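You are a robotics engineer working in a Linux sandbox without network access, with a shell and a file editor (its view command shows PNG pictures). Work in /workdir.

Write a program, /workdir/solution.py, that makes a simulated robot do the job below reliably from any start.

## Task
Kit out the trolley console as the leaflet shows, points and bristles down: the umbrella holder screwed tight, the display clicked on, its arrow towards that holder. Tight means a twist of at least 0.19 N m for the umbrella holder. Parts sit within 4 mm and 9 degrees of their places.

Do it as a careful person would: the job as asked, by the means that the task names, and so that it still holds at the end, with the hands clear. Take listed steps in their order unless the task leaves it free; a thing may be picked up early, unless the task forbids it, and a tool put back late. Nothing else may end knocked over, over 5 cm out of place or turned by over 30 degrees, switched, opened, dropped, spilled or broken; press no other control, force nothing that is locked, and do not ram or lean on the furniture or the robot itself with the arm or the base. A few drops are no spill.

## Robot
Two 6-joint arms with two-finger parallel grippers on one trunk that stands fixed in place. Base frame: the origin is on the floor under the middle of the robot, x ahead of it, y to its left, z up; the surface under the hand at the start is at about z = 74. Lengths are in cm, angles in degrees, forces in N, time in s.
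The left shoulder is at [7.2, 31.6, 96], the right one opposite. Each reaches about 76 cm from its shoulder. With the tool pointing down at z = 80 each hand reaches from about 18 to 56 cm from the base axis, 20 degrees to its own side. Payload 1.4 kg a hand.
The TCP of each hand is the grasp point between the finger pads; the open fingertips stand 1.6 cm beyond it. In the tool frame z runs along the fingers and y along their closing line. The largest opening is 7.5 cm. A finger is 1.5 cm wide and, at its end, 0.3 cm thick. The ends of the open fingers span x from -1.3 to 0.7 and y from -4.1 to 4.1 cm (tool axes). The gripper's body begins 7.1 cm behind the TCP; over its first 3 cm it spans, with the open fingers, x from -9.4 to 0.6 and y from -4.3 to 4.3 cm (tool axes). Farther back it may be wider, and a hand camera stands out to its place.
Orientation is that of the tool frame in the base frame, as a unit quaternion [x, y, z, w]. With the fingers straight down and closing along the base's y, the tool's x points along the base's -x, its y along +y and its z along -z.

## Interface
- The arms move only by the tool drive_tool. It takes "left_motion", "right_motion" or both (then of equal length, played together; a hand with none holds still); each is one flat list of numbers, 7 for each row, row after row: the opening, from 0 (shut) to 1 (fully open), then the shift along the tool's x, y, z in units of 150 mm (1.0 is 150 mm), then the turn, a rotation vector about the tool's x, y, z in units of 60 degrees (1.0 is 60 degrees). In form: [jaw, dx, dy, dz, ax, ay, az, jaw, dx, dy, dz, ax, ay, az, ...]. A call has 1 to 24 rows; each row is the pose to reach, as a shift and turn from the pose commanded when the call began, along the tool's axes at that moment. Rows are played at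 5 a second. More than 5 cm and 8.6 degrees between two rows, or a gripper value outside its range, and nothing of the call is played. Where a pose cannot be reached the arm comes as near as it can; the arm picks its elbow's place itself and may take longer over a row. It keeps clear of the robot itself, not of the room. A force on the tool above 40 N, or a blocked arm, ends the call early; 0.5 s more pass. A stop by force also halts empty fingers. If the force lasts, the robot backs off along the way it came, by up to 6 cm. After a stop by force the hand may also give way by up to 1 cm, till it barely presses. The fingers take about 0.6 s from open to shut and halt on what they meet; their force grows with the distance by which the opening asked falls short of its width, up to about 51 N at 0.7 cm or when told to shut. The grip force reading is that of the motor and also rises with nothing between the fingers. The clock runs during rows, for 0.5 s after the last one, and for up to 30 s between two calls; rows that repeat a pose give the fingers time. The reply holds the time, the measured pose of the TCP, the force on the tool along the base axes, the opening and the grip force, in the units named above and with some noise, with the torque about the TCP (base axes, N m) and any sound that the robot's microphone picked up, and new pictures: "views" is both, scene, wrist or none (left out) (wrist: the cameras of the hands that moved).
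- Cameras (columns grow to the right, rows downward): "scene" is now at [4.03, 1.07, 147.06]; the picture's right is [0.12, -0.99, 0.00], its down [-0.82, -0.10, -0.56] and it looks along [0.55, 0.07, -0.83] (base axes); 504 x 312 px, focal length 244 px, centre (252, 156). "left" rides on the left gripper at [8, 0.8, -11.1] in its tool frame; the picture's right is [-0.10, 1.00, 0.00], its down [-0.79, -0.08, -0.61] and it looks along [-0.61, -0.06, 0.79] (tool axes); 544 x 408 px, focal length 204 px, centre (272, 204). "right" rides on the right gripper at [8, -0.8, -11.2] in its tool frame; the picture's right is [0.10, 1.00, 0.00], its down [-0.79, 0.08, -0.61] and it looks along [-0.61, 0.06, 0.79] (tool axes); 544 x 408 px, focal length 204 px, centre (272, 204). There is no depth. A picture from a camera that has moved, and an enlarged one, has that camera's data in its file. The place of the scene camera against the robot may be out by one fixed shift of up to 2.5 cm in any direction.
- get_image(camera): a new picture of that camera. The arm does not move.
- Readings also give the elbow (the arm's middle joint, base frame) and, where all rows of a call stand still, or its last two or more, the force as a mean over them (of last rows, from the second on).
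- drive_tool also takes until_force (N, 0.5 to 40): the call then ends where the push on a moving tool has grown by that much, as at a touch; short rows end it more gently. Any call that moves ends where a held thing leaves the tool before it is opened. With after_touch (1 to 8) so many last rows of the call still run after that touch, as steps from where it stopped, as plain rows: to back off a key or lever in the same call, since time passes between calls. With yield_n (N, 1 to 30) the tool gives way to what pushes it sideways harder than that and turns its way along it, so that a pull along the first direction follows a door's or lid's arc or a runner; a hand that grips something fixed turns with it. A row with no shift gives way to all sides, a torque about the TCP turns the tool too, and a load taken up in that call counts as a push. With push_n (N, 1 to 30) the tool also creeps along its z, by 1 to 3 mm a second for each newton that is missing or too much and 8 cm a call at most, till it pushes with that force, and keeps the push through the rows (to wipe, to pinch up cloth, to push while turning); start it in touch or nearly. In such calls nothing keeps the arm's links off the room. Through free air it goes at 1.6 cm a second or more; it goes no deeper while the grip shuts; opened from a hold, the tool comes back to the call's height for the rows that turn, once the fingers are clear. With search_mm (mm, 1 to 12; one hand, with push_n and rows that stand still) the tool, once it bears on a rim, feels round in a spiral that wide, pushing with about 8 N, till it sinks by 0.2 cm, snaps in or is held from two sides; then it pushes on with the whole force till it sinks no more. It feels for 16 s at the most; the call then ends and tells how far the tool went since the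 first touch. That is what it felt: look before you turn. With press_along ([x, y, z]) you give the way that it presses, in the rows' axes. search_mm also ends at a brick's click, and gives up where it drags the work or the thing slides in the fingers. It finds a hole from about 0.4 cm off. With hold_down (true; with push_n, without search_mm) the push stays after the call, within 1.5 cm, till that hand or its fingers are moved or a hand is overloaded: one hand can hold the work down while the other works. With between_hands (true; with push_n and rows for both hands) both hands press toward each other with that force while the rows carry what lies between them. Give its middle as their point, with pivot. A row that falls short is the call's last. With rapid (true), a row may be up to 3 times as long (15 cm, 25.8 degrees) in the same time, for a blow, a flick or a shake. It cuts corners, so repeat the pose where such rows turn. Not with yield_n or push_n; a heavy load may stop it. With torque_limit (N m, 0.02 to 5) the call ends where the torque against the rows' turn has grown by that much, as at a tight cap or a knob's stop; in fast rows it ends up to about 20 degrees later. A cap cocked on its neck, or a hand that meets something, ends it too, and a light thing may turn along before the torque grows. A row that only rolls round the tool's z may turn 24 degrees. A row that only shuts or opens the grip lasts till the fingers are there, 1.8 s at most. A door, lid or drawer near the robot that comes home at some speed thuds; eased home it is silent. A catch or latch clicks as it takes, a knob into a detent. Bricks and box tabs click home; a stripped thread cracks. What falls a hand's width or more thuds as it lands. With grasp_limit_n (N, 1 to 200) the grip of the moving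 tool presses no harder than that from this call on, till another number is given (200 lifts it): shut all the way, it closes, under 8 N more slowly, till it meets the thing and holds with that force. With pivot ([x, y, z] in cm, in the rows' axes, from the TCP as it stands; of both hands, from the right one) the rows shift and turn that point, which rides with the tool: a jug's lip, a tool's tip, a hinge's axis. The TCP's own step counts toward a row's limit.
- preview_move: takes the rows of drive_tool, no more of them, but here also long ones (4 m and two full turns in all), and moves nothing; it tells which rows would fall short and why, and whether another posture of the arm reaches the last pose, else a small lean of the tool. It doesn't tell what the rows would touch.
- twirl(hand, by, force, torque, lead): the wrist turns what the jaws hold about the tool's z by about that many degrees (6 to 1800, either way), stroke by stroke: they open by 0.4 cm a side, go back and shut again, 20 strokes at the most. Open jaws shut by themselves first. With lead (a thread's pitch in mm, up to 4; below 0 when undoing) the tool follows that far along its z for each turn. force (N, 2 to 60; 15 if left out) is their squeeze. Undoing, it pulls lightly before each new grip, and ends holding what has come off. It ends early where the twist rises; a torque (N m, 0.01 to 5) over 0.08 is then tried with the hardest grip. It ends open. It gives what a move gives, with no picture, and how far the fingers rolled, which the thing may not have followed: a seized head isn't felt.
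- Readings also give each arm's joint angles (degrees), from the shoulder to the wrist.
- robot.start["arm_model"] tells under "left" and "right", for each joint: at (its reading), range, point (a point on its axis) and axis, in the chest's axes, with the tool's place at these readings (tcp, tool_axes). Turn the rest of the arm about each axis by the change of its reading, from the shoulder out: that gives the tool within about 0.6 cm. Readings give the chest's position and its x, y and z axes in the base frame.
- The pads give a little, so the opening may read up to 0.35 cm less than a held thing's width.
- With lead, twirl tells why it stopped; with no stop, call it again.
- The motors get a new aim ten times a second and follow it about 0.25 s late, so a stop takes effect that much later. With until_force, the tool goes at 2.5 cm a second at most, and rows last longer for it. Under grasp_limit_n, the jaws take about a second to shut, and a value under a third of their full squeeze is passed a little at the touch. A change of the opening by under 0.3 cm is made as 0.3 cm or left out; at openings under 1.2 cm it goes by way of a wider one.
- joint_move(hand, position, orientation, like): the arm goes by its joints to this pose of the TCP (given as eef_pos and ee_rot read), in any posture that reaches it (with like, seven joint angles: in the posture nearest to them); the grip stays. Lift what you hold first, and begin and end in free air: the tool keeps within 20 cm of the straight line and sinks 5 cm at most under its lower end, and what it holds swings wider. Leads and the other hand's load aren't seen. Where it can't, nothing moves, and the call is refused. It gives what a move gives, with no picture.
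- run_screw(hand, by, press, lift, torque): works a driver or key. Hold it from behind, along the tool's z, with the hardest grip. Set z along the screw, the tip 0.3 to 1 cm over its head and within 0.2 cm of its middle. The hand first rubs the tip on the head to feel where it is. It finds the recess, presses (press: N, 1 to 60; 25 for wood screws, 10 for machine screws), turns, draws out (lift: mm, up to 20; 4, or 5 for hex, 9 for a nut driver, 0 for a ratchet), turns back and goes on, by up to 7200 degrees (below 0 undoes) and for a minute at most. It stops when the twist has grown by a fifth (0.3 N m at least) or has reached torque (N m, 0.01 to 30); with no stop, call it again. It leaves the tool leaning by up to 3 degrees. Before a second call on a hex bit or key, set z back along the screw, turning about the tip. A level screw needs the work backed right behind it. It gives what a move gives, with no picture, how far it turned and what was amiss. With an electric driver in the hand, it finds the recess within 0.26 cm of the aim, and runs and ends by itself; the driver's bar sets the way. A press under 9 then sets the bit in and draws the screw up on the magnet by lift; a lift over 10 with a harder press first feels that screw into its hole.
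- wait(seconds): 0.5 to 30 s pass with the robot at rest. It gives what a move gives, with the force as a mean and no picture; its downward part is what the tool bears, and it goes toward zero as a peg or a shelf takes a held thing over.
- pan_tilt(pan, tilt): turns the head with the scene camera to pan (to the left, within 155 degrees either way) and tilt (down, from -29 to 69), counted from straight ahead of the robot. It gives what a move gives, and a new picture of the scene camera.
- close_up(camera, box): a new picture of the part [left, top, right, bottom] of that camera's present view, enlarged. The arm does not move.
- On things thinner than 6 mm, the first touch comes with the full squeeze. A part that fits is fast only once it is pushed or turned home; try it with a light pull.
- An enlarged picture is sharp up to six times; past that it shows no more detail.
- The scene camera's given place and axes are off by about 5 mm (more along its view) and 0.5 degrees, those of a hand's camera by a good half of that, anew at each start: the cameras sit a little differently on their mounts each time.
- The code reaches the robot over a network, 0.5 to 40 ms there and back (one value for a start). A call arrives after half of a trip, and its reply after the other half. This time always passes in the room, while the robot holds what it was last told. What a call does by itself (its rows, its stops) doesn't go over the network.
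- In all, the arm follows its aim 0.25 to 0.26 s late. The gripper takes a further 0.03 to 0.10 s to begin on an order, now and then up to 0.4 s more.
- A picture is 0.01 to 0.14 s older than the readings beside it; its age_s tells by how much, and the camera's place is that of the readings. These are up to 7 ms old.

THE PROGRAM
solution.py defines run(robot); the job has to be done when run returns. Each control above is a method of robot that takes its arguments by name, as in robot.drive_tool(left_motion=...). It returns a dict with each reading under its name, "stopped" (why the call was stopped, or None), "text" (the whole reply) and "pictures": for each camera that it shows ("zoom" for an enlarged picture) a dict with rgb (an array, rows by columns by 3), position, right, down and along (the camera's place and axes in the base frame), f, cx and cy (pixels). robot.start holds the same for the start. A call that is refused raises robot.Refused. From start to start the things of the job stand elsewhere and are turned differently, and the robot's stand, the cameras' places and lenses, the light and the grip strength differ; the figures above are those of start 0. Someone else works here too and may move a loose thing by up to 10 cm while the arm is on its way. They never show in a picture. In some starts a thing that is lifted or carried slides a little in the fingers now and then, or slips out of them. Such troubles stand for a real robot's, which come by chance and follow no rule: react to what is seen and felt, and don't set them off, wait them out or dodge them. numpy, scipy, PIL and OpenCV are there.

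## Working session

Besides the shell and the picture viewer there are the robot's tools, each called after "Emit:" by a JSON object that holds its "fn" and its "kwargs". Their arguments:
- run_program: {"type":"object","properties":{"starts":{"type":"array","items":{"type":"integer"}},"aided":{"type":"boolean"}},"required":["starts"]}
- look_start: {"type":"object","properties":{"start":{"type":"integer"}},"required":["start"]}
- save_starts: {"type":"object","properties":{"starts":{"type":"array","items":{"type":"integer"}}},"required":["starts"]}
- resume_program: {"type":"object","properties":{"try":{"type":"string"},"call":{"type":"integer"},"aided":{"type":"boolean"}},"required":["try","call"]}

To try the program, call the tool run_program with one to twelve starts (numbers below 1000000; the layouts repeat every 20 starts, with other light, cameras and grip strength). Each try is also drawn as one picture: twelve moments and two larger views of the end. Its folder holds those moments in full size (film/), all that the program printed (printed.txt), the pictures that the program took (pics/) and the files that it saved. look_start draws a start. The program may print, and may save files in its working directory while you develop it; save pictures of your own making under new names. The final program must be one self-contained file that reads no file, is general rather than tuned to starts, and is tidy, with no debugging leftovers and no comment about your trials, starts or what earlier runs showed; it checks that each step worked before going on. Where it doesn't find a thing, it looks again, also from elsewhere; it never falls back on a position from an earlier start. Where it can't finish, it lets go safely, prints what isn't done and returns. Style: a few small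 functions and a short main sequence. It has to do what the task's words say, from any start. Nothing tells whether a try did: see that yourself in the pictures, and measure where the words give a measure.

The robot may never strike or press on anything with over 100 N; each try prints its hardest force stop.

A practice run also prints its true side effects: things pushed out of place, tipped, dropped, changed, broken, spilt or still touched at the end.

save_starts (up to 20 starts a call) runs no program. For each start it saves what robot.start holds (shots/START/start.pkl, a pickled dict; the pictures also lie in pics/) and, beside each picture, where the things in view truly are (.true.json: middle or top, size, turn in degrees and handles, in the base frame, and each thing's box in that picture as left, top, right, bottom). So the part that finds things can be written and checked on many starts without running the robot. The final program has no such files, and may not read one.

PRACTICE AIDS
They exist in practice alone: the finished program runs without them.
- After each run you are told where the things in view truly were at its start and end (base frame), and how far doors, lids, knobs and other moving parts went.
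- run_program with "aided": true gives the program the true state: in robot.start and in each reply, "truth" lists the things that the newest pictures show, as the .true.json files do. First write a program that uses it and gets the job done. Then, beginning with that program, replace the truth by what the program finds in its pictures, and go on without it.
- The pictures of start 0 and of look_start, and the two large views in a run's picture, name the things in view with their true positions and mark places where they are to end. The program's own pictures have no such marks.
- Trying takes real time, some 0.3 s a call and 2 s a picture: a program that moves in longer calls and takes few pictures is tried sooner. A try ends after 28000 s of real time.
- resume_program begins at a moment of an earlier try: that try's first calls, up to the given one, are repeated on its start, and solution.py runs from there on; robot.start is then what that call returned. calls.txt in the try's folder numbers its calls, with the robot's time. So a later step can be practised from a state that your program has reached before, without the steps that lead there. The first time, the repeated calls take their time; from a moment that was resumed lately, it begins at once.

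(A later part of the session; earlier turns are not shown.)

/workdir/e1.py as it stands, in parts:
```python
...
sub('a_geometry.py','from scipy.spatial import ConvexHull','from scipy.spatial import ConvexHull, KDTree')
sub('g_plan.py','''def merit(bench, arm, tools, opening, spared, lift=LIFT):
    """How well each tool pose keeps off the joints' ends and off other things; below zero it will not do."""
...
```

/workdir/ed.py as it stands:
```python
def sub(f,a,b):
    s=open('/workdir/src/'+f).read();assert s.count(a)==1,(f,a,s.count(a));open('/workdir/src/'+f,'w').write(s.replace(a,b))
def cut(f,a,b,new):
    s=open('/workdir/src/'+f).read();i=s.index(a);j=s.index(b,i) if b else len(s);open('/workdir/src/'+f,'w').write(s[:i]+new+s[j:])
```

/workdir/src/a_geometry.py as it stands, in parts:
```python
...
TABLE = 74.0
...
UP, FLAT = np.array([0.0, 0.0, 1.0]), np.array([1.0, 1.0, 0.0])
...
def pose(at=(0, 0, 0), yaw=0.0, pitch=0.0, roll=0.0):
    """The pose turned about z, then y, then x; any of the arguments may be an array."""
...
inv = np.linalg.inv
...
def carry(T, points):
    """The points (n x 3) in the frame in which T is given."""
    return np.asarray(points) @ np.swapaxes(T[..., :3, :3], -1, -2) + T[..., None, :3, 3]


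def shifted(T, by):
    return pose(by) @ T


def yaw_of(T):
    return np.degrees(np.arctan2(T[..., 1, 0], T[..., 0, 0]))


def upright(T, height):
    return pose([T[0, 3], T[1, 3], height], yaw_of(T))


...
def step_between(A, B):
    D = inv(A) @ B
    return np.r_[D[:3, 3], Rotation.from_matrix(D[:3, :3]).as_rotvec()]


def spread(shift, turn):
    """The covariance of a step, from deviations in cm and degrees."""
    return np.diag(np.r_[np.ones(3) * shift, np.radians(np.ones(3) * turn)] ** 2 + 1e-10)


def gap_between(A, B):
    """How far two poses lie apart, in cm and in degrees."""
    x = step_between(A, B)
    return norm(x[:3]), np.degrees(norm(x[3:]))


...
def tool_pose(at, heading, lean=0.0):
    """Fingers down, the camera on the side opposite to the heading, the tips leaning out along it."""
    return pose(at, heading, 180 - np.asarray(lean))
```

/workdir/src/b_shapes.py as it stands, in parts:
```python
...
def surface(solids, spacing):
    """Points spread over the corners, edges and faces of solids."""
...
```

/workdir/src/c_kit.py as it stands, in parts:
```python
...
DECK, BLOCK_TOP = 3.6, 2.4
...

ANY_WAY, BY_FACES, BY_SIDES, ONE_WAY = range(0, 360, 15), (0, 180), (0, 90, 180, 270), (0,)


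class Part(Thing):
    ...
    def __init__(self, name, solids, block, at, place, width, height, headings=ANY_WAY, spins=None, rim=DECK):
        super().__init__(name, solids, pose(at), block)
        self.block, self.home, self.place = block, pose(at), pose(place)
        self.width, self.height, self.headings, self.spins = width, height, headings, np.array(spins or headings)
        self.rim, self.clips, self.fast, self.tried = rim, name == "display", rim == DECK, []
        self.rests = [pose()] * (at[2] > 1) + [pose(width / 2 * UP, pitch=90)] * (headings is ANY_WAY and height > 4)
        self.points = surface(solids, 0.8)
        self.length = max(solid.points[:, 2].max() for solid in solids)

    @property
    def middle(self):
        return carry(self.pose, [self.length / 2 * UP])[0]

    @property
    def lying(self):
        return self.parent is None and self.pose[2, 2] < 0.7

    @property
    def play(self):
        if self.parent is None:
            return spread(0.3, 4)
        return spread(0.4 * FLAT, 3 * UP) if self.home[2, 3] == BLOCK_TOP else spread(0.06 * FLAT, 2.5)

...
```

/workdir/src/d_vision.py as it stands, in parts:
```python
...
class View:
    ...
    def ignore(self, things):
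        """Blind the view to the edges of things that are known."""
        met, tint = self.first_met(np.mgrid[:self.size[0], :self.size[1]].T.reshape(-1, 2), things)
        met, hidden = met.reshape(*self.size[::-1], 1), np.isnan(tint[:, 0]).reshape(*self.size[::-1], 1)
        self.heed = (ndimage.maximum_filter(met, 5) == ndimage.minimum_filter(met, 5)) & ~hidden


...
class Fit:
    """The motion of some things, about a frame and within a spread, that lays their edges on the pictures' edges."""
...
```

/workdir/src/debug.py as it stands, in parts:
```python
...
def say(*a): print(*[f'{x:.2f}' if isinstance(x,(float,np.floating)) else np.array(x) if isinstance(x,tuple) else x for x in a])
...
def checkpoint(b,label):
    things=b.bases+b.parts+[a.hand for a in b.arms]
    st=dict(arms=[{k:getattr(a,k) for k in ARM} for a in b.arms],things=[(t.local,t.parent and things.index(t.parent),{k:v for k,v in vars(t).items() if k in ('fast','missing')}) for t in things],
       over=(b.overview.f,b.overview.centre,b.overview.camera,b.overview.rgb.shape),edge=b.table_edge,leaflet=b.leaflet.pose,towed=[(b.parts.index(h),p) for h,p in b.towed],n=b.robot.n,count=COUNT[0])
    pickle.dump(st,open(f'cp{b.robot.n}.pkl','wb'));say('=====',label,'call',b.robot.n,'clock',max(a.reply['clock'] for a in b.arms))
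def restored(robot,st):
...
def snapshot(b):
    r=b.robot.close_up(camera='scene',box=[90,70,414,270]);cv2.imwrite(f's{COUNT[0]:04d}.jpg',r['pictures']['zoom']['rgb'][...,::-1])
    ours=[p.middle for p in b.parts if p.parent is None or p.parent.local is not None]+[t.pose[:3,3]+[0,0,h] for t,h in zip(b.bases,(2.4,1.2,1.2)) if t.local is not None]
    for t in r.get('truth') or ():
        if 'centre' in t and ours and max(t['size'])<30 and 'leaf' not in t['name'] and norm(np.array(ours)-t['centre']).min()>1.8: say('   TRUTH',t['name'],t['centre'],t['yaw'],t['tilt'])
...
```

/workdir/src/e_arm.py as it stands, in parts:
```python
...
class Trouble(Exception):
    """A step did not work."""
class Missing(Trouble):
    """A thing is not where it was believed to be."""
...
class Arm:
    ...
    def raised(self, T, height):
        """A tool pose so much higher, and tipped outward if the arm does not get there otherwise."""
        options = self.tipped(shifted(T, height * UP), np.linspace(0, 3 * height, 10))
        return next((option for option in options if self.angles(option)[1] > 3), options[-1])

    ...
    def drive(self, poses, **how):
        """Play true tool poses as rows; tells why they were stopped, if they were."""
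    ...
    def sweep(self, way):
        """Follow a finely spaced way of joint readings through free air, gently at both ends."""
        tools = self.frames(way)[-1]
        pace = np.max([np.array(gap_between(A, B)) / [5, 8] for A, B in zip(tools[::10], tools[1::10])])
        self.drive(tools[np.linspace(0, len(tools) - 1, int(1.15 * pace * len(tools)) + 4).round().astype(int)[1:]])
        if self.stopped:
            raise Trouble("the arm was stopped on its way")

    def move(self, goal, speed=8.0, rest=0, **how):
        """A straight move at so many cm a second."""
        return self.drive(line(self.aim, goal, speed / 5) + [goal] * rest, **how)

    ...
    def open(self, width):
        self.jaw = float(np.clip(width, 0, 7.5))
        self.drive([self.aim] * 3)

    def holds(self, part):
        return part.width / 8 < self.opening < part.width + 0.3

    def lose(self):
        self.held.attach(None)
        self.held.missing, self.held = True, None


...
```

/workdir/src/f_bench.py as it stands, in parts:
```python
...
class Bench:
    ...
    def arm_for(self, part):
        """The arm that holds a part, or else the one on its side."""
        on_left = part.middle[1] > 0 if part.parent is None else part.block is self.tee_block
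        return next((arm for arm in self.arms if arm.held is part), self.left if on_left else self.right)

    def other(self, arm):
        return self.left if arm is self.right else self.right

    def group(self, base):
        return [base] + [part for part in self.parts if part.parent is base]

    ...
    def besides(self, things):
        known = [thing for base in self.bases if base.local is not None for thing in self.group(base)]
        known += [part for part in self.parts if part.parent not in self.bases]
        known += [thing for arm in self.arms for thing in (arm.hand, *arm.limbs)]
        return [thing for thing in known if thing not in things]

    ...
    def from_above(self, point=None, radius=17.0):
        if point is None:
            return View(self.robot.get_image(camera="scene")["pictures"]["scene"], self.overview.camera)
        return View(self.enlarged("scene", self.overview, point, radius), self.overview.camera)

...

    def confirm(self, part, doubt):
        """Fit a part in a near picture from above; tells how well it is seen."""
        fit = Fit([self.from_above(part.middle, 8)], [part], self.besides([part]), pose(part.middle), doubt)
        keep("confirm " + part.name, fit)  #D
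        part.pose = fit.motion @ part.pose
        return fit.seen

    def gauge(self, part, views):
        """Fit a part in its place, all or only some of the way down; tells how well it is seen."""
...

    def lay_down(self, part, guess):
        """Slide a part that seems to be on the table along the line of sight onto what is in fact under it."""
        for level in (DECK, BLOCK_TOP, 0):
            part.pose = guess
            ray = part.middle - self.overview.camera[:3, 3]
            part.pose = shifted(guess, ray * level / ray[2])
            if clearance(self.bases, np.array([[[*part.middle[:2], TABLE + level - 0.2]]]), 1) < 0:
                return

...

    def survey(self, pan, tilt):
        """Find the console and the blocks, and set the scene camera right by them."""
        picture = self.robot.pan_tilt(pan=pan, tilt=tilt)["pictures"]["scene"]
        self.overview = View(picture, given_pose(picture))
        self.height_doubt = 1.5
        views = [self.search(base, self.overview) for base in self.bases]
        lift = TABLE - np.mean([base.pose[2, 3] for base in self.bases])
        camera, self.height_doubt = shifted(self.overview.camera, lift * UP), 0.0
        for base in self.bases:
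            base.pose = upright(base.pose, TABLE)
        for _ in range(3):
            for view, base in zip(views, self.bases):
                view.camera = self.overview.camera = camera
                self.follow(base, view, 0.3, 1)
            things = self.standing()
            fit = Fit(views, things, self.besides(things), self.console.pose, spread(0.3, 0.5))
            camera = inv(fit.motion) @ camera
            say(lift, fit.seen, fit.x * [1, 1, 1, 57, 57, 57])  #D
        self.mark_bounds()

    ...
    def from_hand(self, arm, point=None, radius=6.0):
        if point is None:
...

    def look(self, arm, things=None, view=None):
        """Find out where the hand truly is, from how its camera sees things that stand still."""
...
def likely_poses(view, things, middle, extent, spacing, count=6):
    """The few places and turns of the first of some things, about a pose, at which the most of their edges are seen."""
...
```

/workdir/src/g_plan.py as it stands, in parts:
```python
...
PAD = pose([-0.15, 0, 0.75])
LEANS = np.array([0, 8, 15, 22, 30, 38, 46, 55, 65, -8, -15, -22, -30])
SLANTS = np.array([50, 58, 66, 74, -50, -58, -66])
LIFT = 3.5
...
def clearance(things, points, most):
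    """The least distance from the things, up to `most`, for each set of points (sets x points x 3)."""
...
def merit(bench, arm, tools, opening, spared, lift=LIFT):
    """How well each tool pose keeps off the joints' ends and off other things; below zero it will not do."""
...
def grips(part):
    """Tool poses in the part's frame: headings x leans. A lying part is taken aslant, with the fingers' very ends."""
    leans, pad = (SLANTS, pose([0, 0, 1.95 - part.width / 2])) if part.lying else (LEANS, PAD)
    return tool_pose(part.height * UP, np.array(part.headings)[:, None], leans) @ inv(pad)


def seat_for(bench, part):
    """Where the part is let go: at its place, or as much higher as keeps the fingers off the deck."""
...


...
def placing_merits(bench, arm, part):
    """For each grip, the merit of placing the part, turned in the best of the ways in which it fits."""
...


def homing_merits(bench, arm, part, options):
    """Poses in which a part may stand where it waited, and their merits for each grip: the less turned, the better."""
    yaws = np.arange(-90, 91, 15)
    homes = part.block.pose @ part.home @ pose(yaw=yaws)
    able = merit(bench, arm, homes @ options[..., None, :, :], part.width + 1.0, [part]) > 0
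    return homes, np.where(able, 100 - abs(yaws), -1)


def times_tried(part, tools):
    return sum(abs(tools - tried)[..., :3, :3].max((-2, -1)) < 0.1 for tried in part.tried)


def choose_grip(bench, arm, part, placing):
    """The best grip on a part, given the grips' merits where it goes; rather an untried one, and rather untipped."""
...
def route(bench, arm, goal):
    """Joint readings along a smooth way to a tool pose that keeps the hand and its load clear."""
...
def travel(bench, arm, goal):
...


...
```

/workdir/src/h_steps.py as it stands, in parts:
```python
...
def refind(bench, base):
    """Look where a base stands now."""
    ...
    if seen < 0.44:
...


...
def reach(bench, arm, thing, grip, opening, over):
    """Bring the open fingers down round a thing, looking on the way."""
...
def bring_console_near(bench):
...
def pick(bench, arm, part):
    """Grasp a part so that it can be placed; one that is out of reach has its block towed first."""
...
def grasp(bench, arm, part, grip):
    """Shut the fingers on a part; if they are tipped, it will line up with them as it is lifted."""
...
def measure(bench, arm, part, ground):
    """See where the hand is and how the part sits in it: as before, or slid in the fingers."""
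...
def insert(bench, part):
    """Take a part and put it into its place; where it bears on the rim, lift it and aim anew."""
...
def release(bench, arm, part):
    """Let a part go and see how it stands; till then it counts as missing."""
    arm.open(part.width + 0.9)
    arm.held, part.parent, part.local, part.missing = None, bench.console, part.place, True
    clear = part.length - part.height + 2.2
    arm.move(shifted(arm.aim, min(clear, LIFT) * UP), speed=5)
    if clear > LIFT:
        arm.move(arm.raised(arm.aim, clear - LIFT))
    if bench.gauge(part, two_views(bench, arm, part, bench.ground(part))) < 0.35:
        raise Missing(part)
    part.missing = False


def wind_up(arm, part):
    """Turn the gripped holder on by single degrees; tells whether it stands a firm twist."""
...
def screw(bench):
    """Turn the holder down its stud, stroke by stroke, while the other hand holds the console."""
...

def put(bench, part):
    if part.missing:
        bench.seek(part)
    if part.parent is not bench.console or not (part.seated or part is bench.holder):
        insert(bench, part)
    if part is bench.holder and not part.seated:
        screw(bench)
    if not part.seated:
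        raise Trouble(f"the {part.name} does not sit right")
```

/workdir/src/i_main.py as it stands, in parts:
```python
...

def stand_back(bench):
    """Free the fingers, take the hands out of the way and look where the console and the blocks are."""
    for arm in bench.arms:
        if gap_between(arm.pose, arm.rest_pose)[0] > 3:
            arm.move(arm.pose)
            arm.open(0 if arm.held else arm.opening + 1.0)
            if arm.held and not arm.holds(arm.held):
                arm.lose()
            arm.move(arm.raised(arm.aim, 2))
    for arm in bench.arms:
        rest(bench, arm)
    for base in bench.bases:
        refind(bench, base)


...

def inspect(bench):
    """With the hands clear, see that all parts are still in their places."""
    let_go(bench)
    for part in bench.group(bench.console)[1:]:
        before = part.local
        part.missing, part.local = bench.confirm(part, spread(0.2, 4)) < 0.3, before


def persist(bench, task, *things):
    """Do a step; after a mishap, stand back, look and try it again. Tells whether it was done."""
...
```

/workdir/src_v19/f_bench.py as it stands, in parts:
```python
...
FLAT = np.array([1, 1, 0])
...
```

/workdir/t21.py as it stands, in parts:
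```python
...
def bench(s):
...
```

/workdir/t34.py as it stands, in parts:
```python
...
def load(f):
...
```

View /tmp/a.jpg

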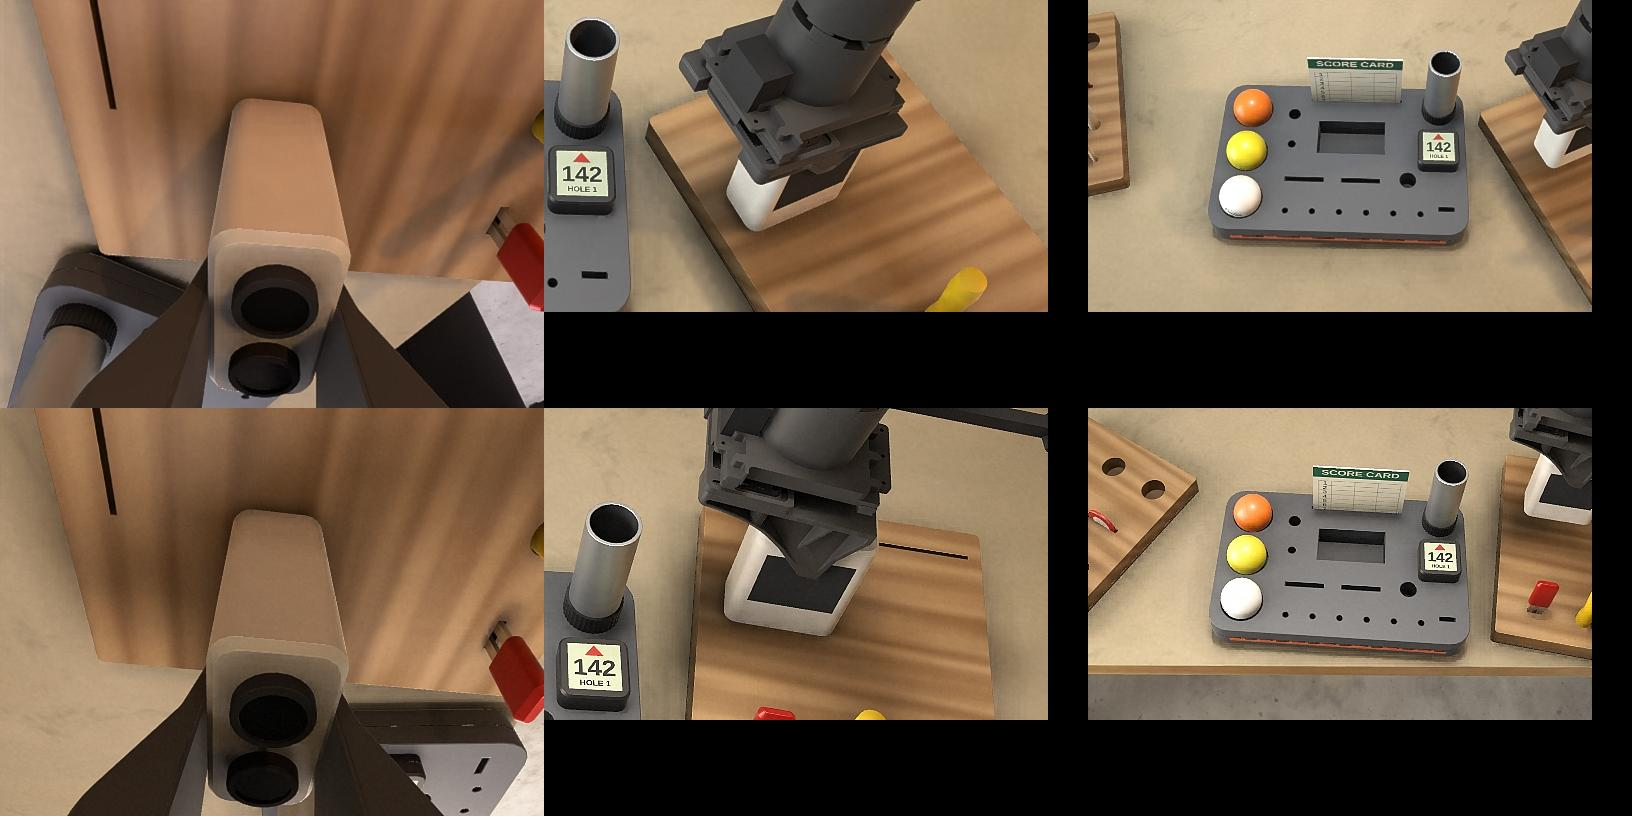

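```bash
cd /workdir && cat src/d_vision.py src/exp10.py build.py; ls runs/043_start1{27,29,31,36,41}/cp*.pkl | wc -l; grep -h "===== laser finder\|===== display" runs/043*/printed.txt | awk '{printf "%s ", $(NF-2)}'; ls -d runs/043*
```

```text
# ---------------------------------------------------------------- fitting shapes to the edges in pictures

def given_pose(picture):
    T = np.eye(4)
    axes = np.c_[picture["right"], picture["down"], picture["along"]]
    T[:3, :3], T[:3, 3] = Rotation.from_matrix(axes).as_matrix(), picture["position"]
    return T


class View:
    """A picture, with the pose that its camera is believed to have."""

    def __init__(self, picture, camera):
        self.rgb, self.camera, self.f = picture["rgb"], camera, picture["f"]
        self.centre = np.array([picture["cx"], picture["cy"]]) - 0.5
        self.size = np.array(self.rgb.shape[1::-1])
        self.tints, self.heed, self.slope_maps = tints(self.rgb), 1, {}

    def pixels(self, points):
        p = carry(inv(self.camera), points)
        return p[..., :2] / np.maximum(p[..., 2:], 1e-3) * self.f + self.centre

    def rays(self, pixels):
        return unit(np.c_[(pixels - self.centre) / self.f, np.ones(len(pixels))]) @ self.camera[:3, :3].T

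    def shows(self, pixels, border=3):
        return ((pixels > border) & (pixels < self.size - 1 - border)).all(-1)

    def slopes(self, pixels, blur):
        """The change of the tints along the picture's columns and rows."""
        if blur not in self.slope_maps:
            soft = cv2.GaussianBlur(self.tints, (0, 0), blur)
            scale = np.full_like(soft, 1.25 * np.hypot(blur, 1)) * self.heed
            scale[..., 0] /= cv2.GaussianBlur(soft[..., 0], (0, 0), 6 + 2 * blur)
            self.slope_maps[blur] = [cv2.Sobel(soft, -1, d, 1 - d, ksize=1) * scale for d in (1, 0)]
        pixels = np.clip(pixels, -9, 9999).astype(np.float32)
        return [cv2.remap(m, pixels, None, cv2.INTER_LINEAR) for m in self.slope_maps[blur]]

    def first_met(self, pixels, things):
        """The solid that each pixel shows, and its tint."""
        rays, nearest = self.rays(pixels), np.full(len(pixels), np.inf)
        met, tint = np.zeros(len(pixels), np.int64), np.tile(tints(TABLE_TOP), (len(pixels), 1))
        for thing in things:
            T = inv(thing.pose)
            eye, own_rays = (T @ self.camera)[:3, 3], rays @ T[:3, :3].T
            for solid in thing.solids:
                depth = solid.depth(eye, own_rays)
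                nearer = depth < nearest
                nearest[nearer], met[nearer], tint[nearer] = depth[nearer], id(solid), solid.tint
        return met, tint

    def ignore(self, things):
        """Blind the view to the edges of things that are known."""
        met, tint = self.first_met(np.mgrid[:self.size[0], :self.size[1]].T.reshape(-1, 2), things)
        met, hidden = met.reshape(*self.size[::-1], 1), np.isnan(tint[:, 0]).reshape(*self.size[::-1], 1)
        self.heed = (ndimage.maximum_filter(met, 5) == ndimage.minimum_filter(met, 5)) & ~hidden


class Edges:
    """The points at which a view should show edges of some things, and what lies on both sides."""

    def __init__(self, view, things, others, spacing=4.0):
        self.view = view
        found = []
        for thing in things:
            T = thing.pose
            for solid in thing.solids:
                points, runs, outward = solid.outline((inv(T) @ view.camera)[:3, 3])
                pixels = view.pixels(carry(T, points))
                length = norm(view.pixels(carry(T, points + runs)) - pixels) * view.shows(pixels)
                keep = np.diff(np.floor(np.cumsum(length) / spacing + 0.5), prepend=0) > 0
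                found.append((carry(T, points[keep]), outward[keep] @ T[:3, :3].T, np.full(keep.sum(), id(solid))))
        points, outward, solid = (np.concatenate(column) for column in zip(*found))
        normals, pixels, n = unit(outward @ view.camera[:3, :2]), view.pixels(points), len(points)
        met, tint = view.first_met(np.vstack([pixels - 0.8 * normals, pixels + 2 * normals]), [*things, *others])
        change = np.c_[np.log(tint[n:, 0] / tint[:n, 0]), tint[n:, 1:] - tint[:n, 1:]]
        keep = (met[:n] == solid) & (norm(change) > 0.1)
        self.points, self.normals, self.change = points[keep], normals[keep], change[keep]

    def strength(self, pixels, blur):
        """How well the picture shows the expected edges at these pixels (any number of tries x edges)."""
        along_x, along_y = self.view.slopes(pixels, blur)
        normals, change = self.normals.astype(np.float32), self.change.astype(np.float32)
        slope = along_x * normals[:, :1] + along_y * normals[:, 1:]
        bright = slope[..., 0] * np.where(change[:, 0] < 0, -1, 1).astype(np.float32)
        bright = np.maximum(bright, -bright * np.clip(1.6 - 1.6 * abs(change[:, 0]), 0, 1))
        hue = change[:, 1:] / np.maximum(norm(change[:, 1:]), 0.4)[:, None]
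        colour = slope[..., 1] * hue[:, 0] + slope[..., 2] * hue[:, 1]
        return np.maximum(np.hypot(bright, np.maximum(colour, 0)) + np.minimum(colour, 0), 0)

    def score(self, motions, blur):
        """The share of the edges that is seen, for each of many motions of the things."""
        strength = self.strength(self.view.pixels(carry(motions, self.points)), blur)
        return (strength ** 2 / (strength ** 2 + 0.2 ** 2)).sum(1) / max(len(self.points), 1)

    def offsets(self, motion, reach):
        """How many pixels outward the likeliest edge lies from each point, and how clear it is."""
        steps = np.arange(-np.ceil(reach) - 1, np.ceil(reach) + 2)
        pixels = self.view.pixels(carry(motion, self.points)) + steps[:, None, None] * self.normals
        s = self.strength(pixels, 1.0 if reach < 12 else 2.0)
        peaks = np.where((s[1:-1] > s[:-2]) & (s[1:-1] >= s[2:]), s[1:-1], 0)
        clear = peaks ** 2 / (peaks ** 2 + 0.12 ** 2)
        best = (peaks / (peaks + 0.5) * np.exp(-(steps[1:-1, None] / reach) ** 2)).argmax(0)
        each = np.arange(len(best))
        before, at, after = s[best, each], s[best + 1, each], s[best + 2, each]
        between = np.clip((after - before) / np.maximum(2 * (2 * at - before - after), 1e-6), -0.5, 0.5)
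        return steps[best + 1] + between, clear[best, each]

    def leverage(self, motion, frame):
        """By how many pixels each edge moves outward for a small step of the frame."""
        points = carry(motion, self.points)
        p = carry(inv(self.view.camera), points)
        way = np.c_[self.normals, -(self.normals * p[:, :2]).sum(1) / p[:, 2]] * (self.view.f / p[:, 2:])
        way = way @ self.view.camera[:3, :3].T @ frame[:3, :3]
        return np.c_[way, np.cross(carry(inv(frame), points), way)]


class Fit:
    """The motion of some things, about a frame and within a spread, that lays their edges on the pictures' edges."""

    def __init__(self, views, things, others, frame, doubt):
        self.frame, self.trust = frame, inv(doubt)
        self.x, self.seen, self.doubt = np.zeros(6), 0.0, doubt
        self.edges = self.edges_at(views, things, others, 6.0)
        if self.edges:
            reach = max(self.blur_of(e, doubt) for e in self.edges)
            results = [self.settle(x, min(2.5 * reach, 6 + reach / 2)) for x in self.guesses(doubt, reach)]
            self.x = max(results, key=lambda r: r[1] - 0.002 * r[0] @ self.trust @ r[0])[0]
            self.edges = self.edges_at(views, things, others, 3.0)
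        if self.edges:
            self.x, self.seen, self.doubt = self.settle(self.x, 3)
        self.count = sum(len(e.points) for e in self.edges)  #D

    @property
    def motion(self):
        return self.frame @ step(self.x) @ inv(self.frame)

    def edges_at(self, views, things, others, spacing):
        moved = [Thing(t.name, t.solids, self.motion @ t.pose) for t in things]
        edges = [Edges(view, moved, others, spacing) for view in views]
        for e in edges:
            e.points = carry(inv(self.motion), e.points)
        return [e for e in edges if len(e.points) > 5]

    def blur_of(self, edges, doubt):
        J = edges.leverage(np.eye(4), self.frame)
        return np.sqrt(np.percentile((J @ doubt * J).sum(1), 75))

    def guesses(self, doubt, reach, tries=2500):
        """A few different steps from which to start."""
        if reach < 2.5:
            return [np.zeros(6)]
        xs = 1.2 * np.random.default_rng(0).standard_normal((tries, 6)) @ np.linalg.cholesky(doubt).T
        motions = np.tile(np.eye(4), (tries, 1, 1))
        motions[:, :3, :3], motions[:, :3, 3] = Rotation.from_rotvec(xs[:, 3:]).as_matrix(), xs[:, :3]
        motions = self.frame @ motions @ inv(self.frame)
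        score = sum(e.score(motions, 2.0 if self.blur_of(e, doubt) < 12 else 4.0) * len(e.points) for e in self.edges)
        return [np.zeros(6), *xs[np.argsort(-score)[:5]]]

    def settle(self, x, reach):
        """Gauss-Newton steps with a shrinking search; gives the step, the share of edges seen and the covariance.

        A seventh unknown lets all edges swell a little, so that a thin thing's width is not taken for its distance.
        """
        trust = block_diag(self.trust, 1.0)
        for reach in [r for r in reach * 0.7 ** np.arange(12) if r > 2.5] + [2.5, 2, 2]:
            frame = self.frame @ step(x)
            motion = frame @ inv(self.frame)
            offset, clear = np.hstack([e.offsets(motion, reach) for e in self.edges])
            J = np.c_[np.vstack([e.leverage(motion, frame) for e in self.edges]), np.ones(len(offset))]
            change = np.zeros(7)
            for width in (reach, reach / 2, reach / 3):
                weight = 0.5 * clear / (1 + ((offset - J @ change) / width) ** 2) ** 2 / width ** 2
                normal = J.T * weight @ J / 4 + trust
                change = np.linalg.solve(normal, J.T * weight @ offset / 4 - trust[:, :6] @ x)
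            x = step_between(self.frame, frame @ step(change[:6]))
        agree = clear * np.exp(-((offset - J @ change) / 1.5) ** 2)
        return x, agree.mean(), inv(normal)[:6, :6]
def fixed_path(h,pull):
    block,lever=h.block,h.home[:3,3]*FLAT;pull=np.array([*pull,0.]);yaw=yaw_of(block.pose);P=[]
    for t in np.linspace(0,1,16):
        P.append(pose(carry(block.pose,[lever])[0]+pull*[t**3,t*(2-t),0],yaw)@pose(-lever))
        yaw=yaw+np.degrees(np.cross(P[-1][:3,:3]@lever,pull*[3*t*t,2-2*t,0]/15)[2]/TRAIL)
    return np.array(P)
def forced(b,h,pull):
    P=fixed_path(h,pull);say('PLAN',P[0][:2,3],yaw_of(P[0]),P[-1][:2,3],yaw_of(P[-1]),np.min(table_room(b,h.block,P),1));tow(b,h,P);b.towed.append((h,P))
plain=choose_grip
def choose_grip(b,arm,part,placing):
    g=plain(b,arm,part,placing)
    return inv(part.pose)@arm.tipped(part.pose@g,8) if 'chip' in part.name or part is b.card else g
@guarded
def run(robot):
    b=restored(robot,STATE)
    for part in [p for p in b.parts[1:11] if not p.seated]:
        checkpoint(b,part.name)
        if part.name=='display': persist(b,forced,b.cleaner,(6,-2))
        if part.name=='white ball': persist(b,forced,b.pen,(-6,4))
        if part is b.card: persist(b,forced,b.cleaner,(-7.8-table_room(b,b.gear_block,b.gear_block.pose[None])[1][0],-2))
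        persist(b,put,part)
        if part is not b.card: persist(b,tow_back)
    stand_back(b);verdict(b)
import glob,sys
src=''.join(open(f).read() for f in sorted(glob.glob('/workdir/src/[a-y]_*.py')))
if len(sys.argv)>1 and sys.argv[1]=='final':
    src=''.join(l for l in src.splitlines(True) if not l.rstrip().endswith('#D'))
else:
    src+=open('/workdir/src/debug.py').read()
    for f in sys.argv[1:]: src+=f'STATE=pickle.loads({open(f,"rb").read()!r})\n' if f.endswith('pkl') else open(f).read()
open('/workdir/solution.py','w').write(src);compile(src,'s','exec');print(src.count('\n'),'lines')
95
181 384 154 316 185 401 161 351 171 383 173 365 150 301 172 375 164 375 170 323 155 355 159 407 runs/043_start127
runs/043_start128
runs/043_start129
runs/043_start130
runs/043_start131
runs/043_start132
runs/043_start134
runs/043_start135
runs/043_start136
runs/043_start137
runs/043_start141
runs/043_start143
```

```bash
cd /workdir && cat ed.py && python3 - <<'E'
from ed import *
sub('c_kit.py','''        self.rests = [pose()] * (at[2] > 1) + [pose(width / 2 * UP, pitch=90)] * (headings is ANY_WAY and height > 4)
        self.points = surface(solids, 0.8)
        self.length = max(solid.points[:, 2].max() for solid in solids)
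''','''        self.points = surface(solids, 0.8)
        self.length = max(solid.points[:, 2].max() for solid in solids)
        self.thickness, self.stands = min(width, self.length), at[2] == BLOCK_TOP
        falls = FALLS[:1] * (height > 4) if headings is ANY_WAY else FALLS * self.stands
        self.rests = [self.resting(*turn) for turn in [(0, 0)] * (at[2] > 1) + falls]

    def resting(self, pitch, roll):
        """The pose in which the part, so turned, rests on the ground with its middle over the origin."""
        T = pose(pitch=pitch, roll=roll) @ pose(-self.length / 2 * UP)
        return shifted(T, -min(carry(T, solid.points)[:, 2].min() for solid in self.solids) * UP)
''')
sub('c_kit.py','''(0, 90, 180, 270), (0,)
''','''(0, 90, 180, 270), (0,)
FALLS = [(90, 0), (-90, 0), (0, 90), (0, -90), (180, 0)]  # pitch and roll of a box that has fallen over
''')
sub('c_kit.py','if self.home[2, 3] == BLOCK_TOP else','if self.stands else')
sub('g_plan.py','SLANTS = np.array([50, 58, 66, 74, -50, -58, -66])','SLANTS = np.r_[50:180:8, -50:-180:-8]')
sub('g_plan.py','''    leans, pad = (SLANTS, pose([0, 0, 1.95 - part.width / 2])) if part.lying else (LEANS, PAD)
    return tool_pose(part.height * UP, np.array(part.headings)[:, None], leans) @ inv(pad)
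''','''    headings, half = np.array(part.headings)[:, None], part.thickness / 2
    if not part.lying:
        return tool_pose(part.height * UP, headings, LEANS) @ inv(PAD)
    options = tool_pose(min(part.height, part.length - half) * UP, headings, SLANTS) @ pose(min(half - 1.95, -0.6) * UP)
    return options[:, carry(inv(options[0]), part.points)[..., 2].min(-1) > -5.5]
''')
cut('g_plan.py','def homing_merits','def times_tried','''def settable(bench, arm, part, homes, options):
    """Whether a part can be set down by each grip in each of some poses."""
    return merit(bench, arm, homes @ options[..., None, :, :], part.width + 1.0, [part]) > 0


def homing_merits(bench, arm, part):
    """Poses in which a part may rest where it waited, their merits, and the grips' merits for getting it there.

    Upright and unturned is best; any other pose is the better, the fewer new grips it needs to get so.
    """
    turns = np.concatenate([pose(yaw=ANY_WAY) @ rest for rest in part.rests])
    homes, value = part.block.pose @ part.home @ turns, np.where(turns[:, 2, 2] > 0.9, 200 - abs(yaw_of(turns)) / 4, -1)
    able = settable(bench, arm, part, homes, grips(part))
    for _ in range(3):
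        by_grip = np.where(able, value, -1).max(-1)
        value = np.maximum(value, np.where(able, by_grip[..., None] - 50, -1).max((0, 1)))
    return homes, value, by_grip


''')
cut('h_steps.py','def put(','zzzz_never',"") if False else None
E
grep -n "def cut" -A6 ed.py; sed -n 1,20p t21.py
```

```text
def sub(f,a,b):
    s=open('/workdir/src/'+f).read();assert s.count(a)==1,(f,a,s.count(a));open('/workdir/src/'+f,'w').write(s.replace(a,b))
def cut(f,a,b,new):
    s=open('/workdir/src/'+f).read();i=s.index(a);j=s.index(b,i) if b else len(s);open('/workdir/src/'+f,'w').write(s[:i]+new+s[j:])
3:def cut(f,a,b,new):
4-    s=open('/workdir/src/'+f).read();i=s.index(a);j=s.index(b,i) if b else len(s);open('/workdir/src/'+f,'w').write(s[:i]+new+s[j:])
from dev import *
import dev,os
from t12 import L,EDGE
class R: start=pickle.load(open('shots/0/start.pkl','rb'))
dev.say=lambda *a:0
def bench(s):
    b=Bench(R)
    for x,T in zip(b.bases,L[s]): x.pose=T
    p=dict(pickle.load(open(f'shots/{s}/start.pkl','rb'))['pictures']['scene']);b.overview=View(p,shifted(given_pose(p),[.2,-.4,-1.6]))
    for a in b.arms: a.read=a.command=a.rest_pose;a.refresh()
    b.mark_bounds();b.table_edge=EDGE[s];return b
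def lean(g): return np.degrees(np.arccos(np.clip(-g[2,2],-1,1)))
if __name__=='__main__':
  G=pickle.load(open('goals.pkl','rb')) if os.path.exists('goals.pkl') else {}
  print(' '*31,' '.join(p.name.split()[-1 if p.name[-1]>'9' else 0][:3] for p in make_parts(0,0)))
  for s in range(20):
    b=bench(s)
    if s not in G: G[s]=console_path(b)[-1]
    b.console.pose=G[s];o=[];e=[]
    for p in b.parts:
```

```bash
cd /workdir && python3 - <<'E'
from ed import *
sub('f_bench.py','''    def confirm(self, part, doubt):
        """Fit a part in a near picture from above; tells how well it is seen."""
        fit = Fit([self.from_above(part.middle, 8)], [part], self.besides([part]), pose(part.middle), doubt)
''','''    def confirm(self, part, doubt, arm=None):
        """Fit a part in a near picture, from above or by a hand's camera; tells how well it is seen."""
        view = self.from_hand(arm, part.middle, 8) if arm else self.from_above(part.middle, 8)
        fit = Fit([view], [part], self.besides([part]), pose(part.middle), doubt)
''')
cut('f_bench.py','    def lay_down','    def survey','''    def lay_down(self, part, guess, eye):
        """Slide a part that seems to be on the table along the line of sight onto what is in fact under it."""
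        for level in (DECK, BLOCK_TOP, 0):
            part.pose = guess
            ray = part.middle - eye
            part.pose = shifted(guess, ray * level / ray[2])
            if clearance(self.bases, np.array([[[*part.middle[:2], TABLE + level - 0.2]]]), 1) < 0:
                return

    def spot(self, part, at, arm=None):
        """Search round a point of the table for a part that lies loose; tells whether it was found."""
        view, found = self.from_hand(arm) if arm else self.from_above(at, 16), [(0.55, part.pose)]
        view.ignore([*self.besides([part]), self.leaflet])
        for rest in part.rests:
            for guess in likely_poses(view, [part], shifted(rest, at), (16, 23), 0.35):
                self.lay_down(part, guess, view.camera[:3, 3])
                found.append((self.confirm(part, spread([0.3, 0.3, 0.05], [2, 2, 5]), arm), part.pose))
        seen, part.pose = max(found, key=lambda f: f[0])
        say("  sought", seen, part.middle, part.pose[:3, 2], np.round([f[0] for f in found[1:]], 2))  #D
        return seen > found[0][0]

    def seek(self, part):
        """Look for a lost part in its place, where it waited, where it was last, and all over the table."""
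        last = part.middle
        if self.gauge(part, [self.from_above((self.console.pose @ part.place)[:3, 3] + 4 * UP, 8)]) > 0.5:
            return True
        part.parent, part.local = part.block, part.home
        if self.confirm(part, spread([0.2, 0.2, 0.4], 3)) > 0.5:
            return True
        part.parent, part.local = None, pose(last * FLAT)
        points = [last[:2]] + [(self.table_edge + x, y) for x in (16, 44) for y in (0, 40, -40)]
        return any(self.spot(part, [x, y, TABLE]) for x, y in points)

''')
cut('h_steps.py','def put(',None,'''# ---------------------------------------------------------------- after a mishap

def stand_back(bench):
    """Free the fingers, take the hands out of the way and look where the console and the blocks are."""
    for arm in bench.arms:
        if gap_between(arm.pose, arm.rest_pose)[0] > 3:
            arm.move(arm.pose)
            arm.open(0 if arm.held else arm.opening + 1.0)
            if arm.held and not arm.holds(arm.held):
                arm.lose()
            arm.move(arm.raised(arm.aim, 2))
    for arm in bench.arms:
        rest(bench, arm)
    for base in bench.bases:
        refind(bench, base)


def let_go(bench):
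    """Set down what a hand still holds where it was taken."""
    for arm in bench.arms:
        if arm.held:
            rest(bench, arm)
            bench.look(arm)
            arm.move(arm.held.taken_from @ inv(arm.held.local), speed=2, until_force=12)
            say(" set down", step_between(arm.held.taken_from, arm.held.pose) * [1, 1, 1, 57, 57, 57], arm.force)  #D
            arm.lose()
            arm.open(arm.opening + 1.0)
            arm.move(arm.raised(arm.aim, 2.5), speed=4)
    stand_back(bench)


def find_again(bench, part):
    """Find a lost part; if the scene camera does not see it, a hand's camera looks behind and beside the console."""
    if not bench.seek(part):
        arm, x = bench.arm_for(part), bench.console.pose[0, 3] + 7
        outward = 1 if arm is bench.left else -1
        travel(bench, arm, arm.raised(tool_pose([x, 22 * outward, TABLE + 15], -80 * outward, 15), 10))
        bench.look(arm)
        if not bench.spot(part, [x, 15 * outward, TABLE], arm):
            raise Missing(part)
    part.missing = False
    if part is bench.finder:  # flat on its face, it can only be gripped by its narrow sides
        part.width, part.headings = (7.2, (90, 270)) if abs(part.pose[2, 1]) > 0.7 else (part.thickness, BY_FACES)


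def stand_up(bench, part):
    """Set a dropped part down where it waited: upright, or else so that the next grip can right it."""
    arm = bench.arm_for(part)
    rest(bench, bench.other(arm))
    homes, value, by_grip = homing_merits(bench, arm, part)
    grip = choose_grip(bench, arm, part, by_grip)
    home = homes[np.where(settable(bench, arm, part, homes, grip), value, -1).argmax()]
    say("home", home[2, :3], yaw_of(inv(part.block.pose) @ home), np.where(settable(bench, arm, part, homes, grip), value, -1).max())  #D
    grasp(bench, arm, part, grip)
    part.taken_from = home
    arm.move(arm.raised(arm.aim, LIFT), speed=4)
    rest(bench, arm)
    measure(bench, arm, part, bench.group(part.block))
    let_go(bench)
    part.missing = bench.confirm(part, part.play) < 0.5
''')
cut('i_main.py','def stand_back','def inspect','''def put(bench, part):
    """Bring a part into its place from wherever it is."""
    for _ in range(4):
        if part.missing:
            find_again(bench, part)
        if part.lying and part.stands:
            stand_up(bench, part)
    if part.parent is not bench.console or not (part.seated or part is bench.holder):
        insert(bench, part)
    if part is bench.holder and not part.seated:
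        screw(bench)
    if not part.seated:
        raise Trouble(f"the {part.name} does not sit right")


def start_afresh(bench, part):
    """Stand a held or awkwardly dropped part where it waited, and see that the console is within reach."""
    if part.parent is None and not part.missing and not part.lying:
        stand_up(bench, part)
    let_go(bench)
    bring_console_near(bench)


''')
E
python3 - <<'E'
from ed import *
# the finder's way of being gripped follows how it lies
sub('h_steps.py','''    part.missing = False
    if part is bench.finder:  # flat on its face, it can only be gripped by its narrow sides
        part.width, part.headings = (7.2, (90, 270)) if abs(part.pose[2, 1]) > 0.7 else (part.thickness, BY_FACES)
''','''    part.missing = False
''')
sub('i_main.py','''            find_again(bench, part)
''','''            find_again(bench, part)
        if part is bench.finder and all(arm.held is not part for arm in bench.arms):
            flat = abs(part.pose[2, 1]) > 0.7  # on its face, it can only be gripped by its narrow sides
            part.width, part.headings = (7.2, (90, 270)) if flat else (part.thickness, BY_FACES)
''')
E
head -20 dev.py; cat > t46.py <<'E'
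# offline: can a fallen box be righted?
from t34 import *
import time
rng=np.random.default_rng(0)
for f,k in eval(sys.argv[1]):
    b=load(f);p=b.parts[k];a=b.right;print(f,p.name,b.gear_block.pose[:2,3],yaw_of(b.gear_block.pose))
    start=p.middle;p.parent=None
    for r,rest_ in enumerate(p.rests):
        if r==0: continue
        p.pose=shifted(rest_,[0,0,0])
        if k==6: p.width,p.headings=(7.2,(90,270)) if abs(p.pose[2,1])>.7 else (3.8,BY_FACES)
        t=time.time();homes,value,by=homing_merits(b,a,p);t=time.time()-t;o=[]
        while len(o)<24:
            at=start*FLAT+[rng.normal(0,6),rng.normal(3,6),0];on=clearance(b.bases,np.array([[[*at[:2],75]]]),4)[0]
            if -1.0<on<3.5 or clearance([b.console],np.array([[[*at[:2],76]]]),5)[0]<4.5: continue
            p.pose=pose(at+UP*(74+2.4*(on<0)),15*len(o))@rest_
            try:
                g=choose_grip(b,a,p,by);v=np.where(settable(b,a,p,homes,g),value,-1).max();o.append(str(int((204-v)//50)+1) if v>0 else 'x')
            except Trouble: o.append('.')
        print(r,FALLS[r-1],'%.1fs'%t,''.join(o),by.max())
E
python3 t46.py "[('runs/043_start128/cp316.pkl',6),('runs/043_start127/cp384.pkl',6),('runs/043_start129/cp401.pkl',6),('runs/043_start128/cp154.pkl',1),('runs/043_start127/cp181.pkl',1)]"
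```

```text
import glob,pickle,time,collections,sys
for f in sorted(glob.glob('/workdir/src/[a-y]_*.py')): exec(compile(open(f).read(),f,'exec'))
from mm import mont
exec(open('/workdir/src/debug.py').read())
np.set_printoptions(precision=2,suppress=True,linewidth=170)
def draw(fit,k=0,s=2):
    e=fit.edges[k];im=cv2.resize(e.view.rgb,None,fx=s,fy=s,interpolation=cv2.INTER_CUBIC)
    off,cl=e.offsets(fit.motion,2)
    for u,o,c in zip(e.view.pixels(carry(fit.motion,e.points)),off,cl):
        cv2.circle(im,tuple(np.round(((u+.5)*s-.5)*16).astype(int)),14,(0,255,0) if c>.3 and abs(o)<1 else (255,0,255),-1,cv2.LINE_AA,4)
    return im
def read_pose(r,side):
    T=np.eye(4);T[:3,:3]=Rotation.from_quat(r[side+'_ee_rot']).as_matrix();T[:3,3]=r[side+'_eef_pos'];return T
runs/043_start128/cp316.pkl laser finder [ 45.28 -27.77] -66.60960002589255
1 (90, 0) 0.5s 222222221111111111111111 200.0
2 (-90, 0) 0.3s 11111111112122221211111. 200.0
3 (0, 90) 0.4s 111122112222111111111111 200.0
4 (0, -90) 0.2s 111111111.11111111222222 200.0
5 (180, 0) 0.2s ........................ 200.0
runs/043_start127/cp384.pkl laser finder [ 49.69 -33.69] -116.25344132828742
1 (90, 0) 0.1s .2.121111121111111111222 200.0
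2 (-90, 0) 0.1s 111.11121222221.211.1211 200.0
3 (0, 90) 0.2s .11111122211.221.221..11 200.0
4 (0, -90) 0.2s 21.1111121.111.222221121 200.0
5 (180, 0) 0.1s ........................ 200.0
runs/043_start129/cp401.pkl laser finder [ 44.13 -30.35] -85.19915617362996
1 (90, 0) 0.2s 2.1111111111111111111211 200.0
2 (-90, 0) 0.1s 2111111122211111121111.1 200.0
3 (0, 90) 0.3s 111122112221111.11211111 200.0
4 (0, -90) 0.2s 11211111.1.1111122111112 200.0
5 (180, 0) 0.1s ........................ 200.0
runs/043_start128/cp154.pkl display [ 45.28 -27.77] -66.60960002589255
1 (90, 0) 1.3s 221.2122.2.12.2.1121212. 200.0
2 (-90, 0) 1.1s .1111111.1.1222.22...21. 200.0
3 (0, 90) 1.5s 11.....2221211..21.11.11 200.0
4 (0, -90) 1.5s .2221..1.1111.212.2..21. 200.0
5 (180, 0) 0.9s 22222.22222222.222222.22 200.0
runs/043_start127/cp181.pkl display [ 59.19 -39.18] -115.41758337199934
1 (90, 0) 0.9s 22.2211.1121.....1222222 200.0
2 (-90, 0) 1.0s 11.1.12.1222.21221221112 200.0
3 (0, 90) 0.8s 121222222222.111122..11. 200.0
4 (0, -90) 0.7s 12222111.11.2..2....2.21 200.0
5 (180, 0) 1.2s 222222223222.3222222.222 200.0
```

```bash
cd /workdir && cat > src/exp11.py <<'E'
def true_of(b,part):
    for cam in ('scene','right'):
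        for t in b.robot.get_image(camera=cam).get('truth') or ():
            if part.name in t['name']: return t['centre'],t['yaw'],t['tilt']
def drop(b,part,frac):
    arm=b.right;rest(b,b.left);pick(b,arm,part);arm.move(arm.raised(arm.aim,LIFT),speed=4)
    way=route(b,arm,arm.raised(upright(seat_for(b,part),TABLE+part.rim+1.2)@inv(part.local),1.3))
    arm.sweep(way[:int(400*frac)]);say('DROP at',part.pose[:3,3],part.pose[2,2]);arm.jaw=7.5;arm.drive([arm.aim]*3);arm.open(0)
    stand_back(b);say('FELL',true_of(b,part));snapshot(b);checkpoint(b,'fallen')
def recover(b,part):
    global insert
    keep_=insert
    class Done(Exception): pass
    def insert(b,p): choose_grip(b,b.right,p,placing_merits(b,b.right,p));raise Done
    try:
        for _ in range(2):
            if not persist(b,put,part):
                if part.missing: return False
                persist(b,start_afresh,part)
    except Done: return True
    finally: insert=keep_
@guarded
def run(robot):
    b=restored(robot,STATE)
    part=next(p for p in b.parts if not p.seated)
    for frac in FRACS:
        if frac: drop(b,part,frac)
        t=true_of(b,part)
        if t and t[0][2]<70: return say('ON FLOOR')
        ok=recover(b,part);say('RECOVERED',ok,true_of(b,part),part.middle,yaw_of(part.pose));snapshot(b);checkpoint(b,'up')
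        if not ok: return
    say('PUT',persist(b,put,part));stand_back(b);snapshot(b)
E
echo 'FRACS=[.35,.28,.42,.2,.32]' > /tmp/fr.py; python3 build.py runs/043_start128/cp316.pkl /tmp/fr.py src/exp11.py
```

```text
1832 lines
```

Emit:
{"fn": "resume_program", "kwargs": {"try": "043_start128", "call": 316, "aided": true}}

```text
start 128: the program ran to its end; ended at 1015 s after 547 calls; force stops 0; side effects: none; picture: runs/049_start128/film.png
truly, at the start (base frame, cm): trolley console middle [52.7, 2.4, 76.4], turned -87.0 degrees; match ball middle [55.5, 25.3, 78.0], turned 179.0 degrees; match ball middle [55.7, 37.7, 78.0], turned -131.0 degrees; match ball middle [55.6, 31.5, 78.0], turned -81.0 degrees; long tee middle [38.9, 38.4, 77.9], turned -91.0 degrees; long tee middle [38.8, 29.6, 77.9], turned -91.0 degrees; long tee middle [38.7, 25.2, 77.9], turned -91.0 degrees; long tee middle [43.3, 33.9, 77.9], turned -91.0 degrees; short tee middle [38.8, 34.0, 77.1], turned -91.0 degrees; short tee middle [43.4, 38.3, 77.1], turned -91.0 degrees; score pencil middle [43.2, 29.6, 78.9], turned -91.0 degrees; marker pen middle [43.2, 25.1, 79.2], turned -91.0 degrees; marker chip middle [48.7, 27.2, 76.4], turned -91.0 degrees; marker chip middle [48.9, 36.2, 76.4], turned -91.0 degrees; pitch fork middle [35.1, -25.7, 78.2], turned -67.0 degrees; groove cleaner middle [37.0, -30.3, 78.9], turned -67.0 degrees
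truly, at the end (base frame, cm): trolley console middle [41.0, -0.7, 76.4], turned -94.0 degrees; match ball middle [36.3, 9.7, 78.1], turned 86.0 degrees; match ball middle [41.7, 9.5, 78.1], turned 136.0 degrees; match ball middle [47.2, 9.1, 78.1], turned -174.0 degrees; long tee middle [38.9, 38.4, 77.9], turned -91.0 degrees; long tee middle [38.8, 29.6, 77.9], turned -91.0 degrees; long tee middle [38.7, 25.2, 77.9], turned -91.0 degrees; long tee middle [43.3, 33.9, 77.9], turned -91.0 degrees; short tee middle [38.8, 34.0, 77.1], turned -91.0 degrees; short tee middle [43.4, 38.3, 77.1], turned -91.0 degrees; score pencil middle [43.2, 29.6, 78.9], turned -91.0 degrees; marker pen middle [43.2, 25.1, 79.2], turned -91.0 degrees; marker chip middle [48.7, 27.2, 76.4], turned -91.0 degrees; marker chip middle [48.9, 36.2, 76.4], turned -91.0 degrees; pitch fork middle [34.9, -25.8, 78.2], turned -67.0 degrees; groove cleaner middle [37.0, -30.3, 78.9], turned -67.0 degrees
```

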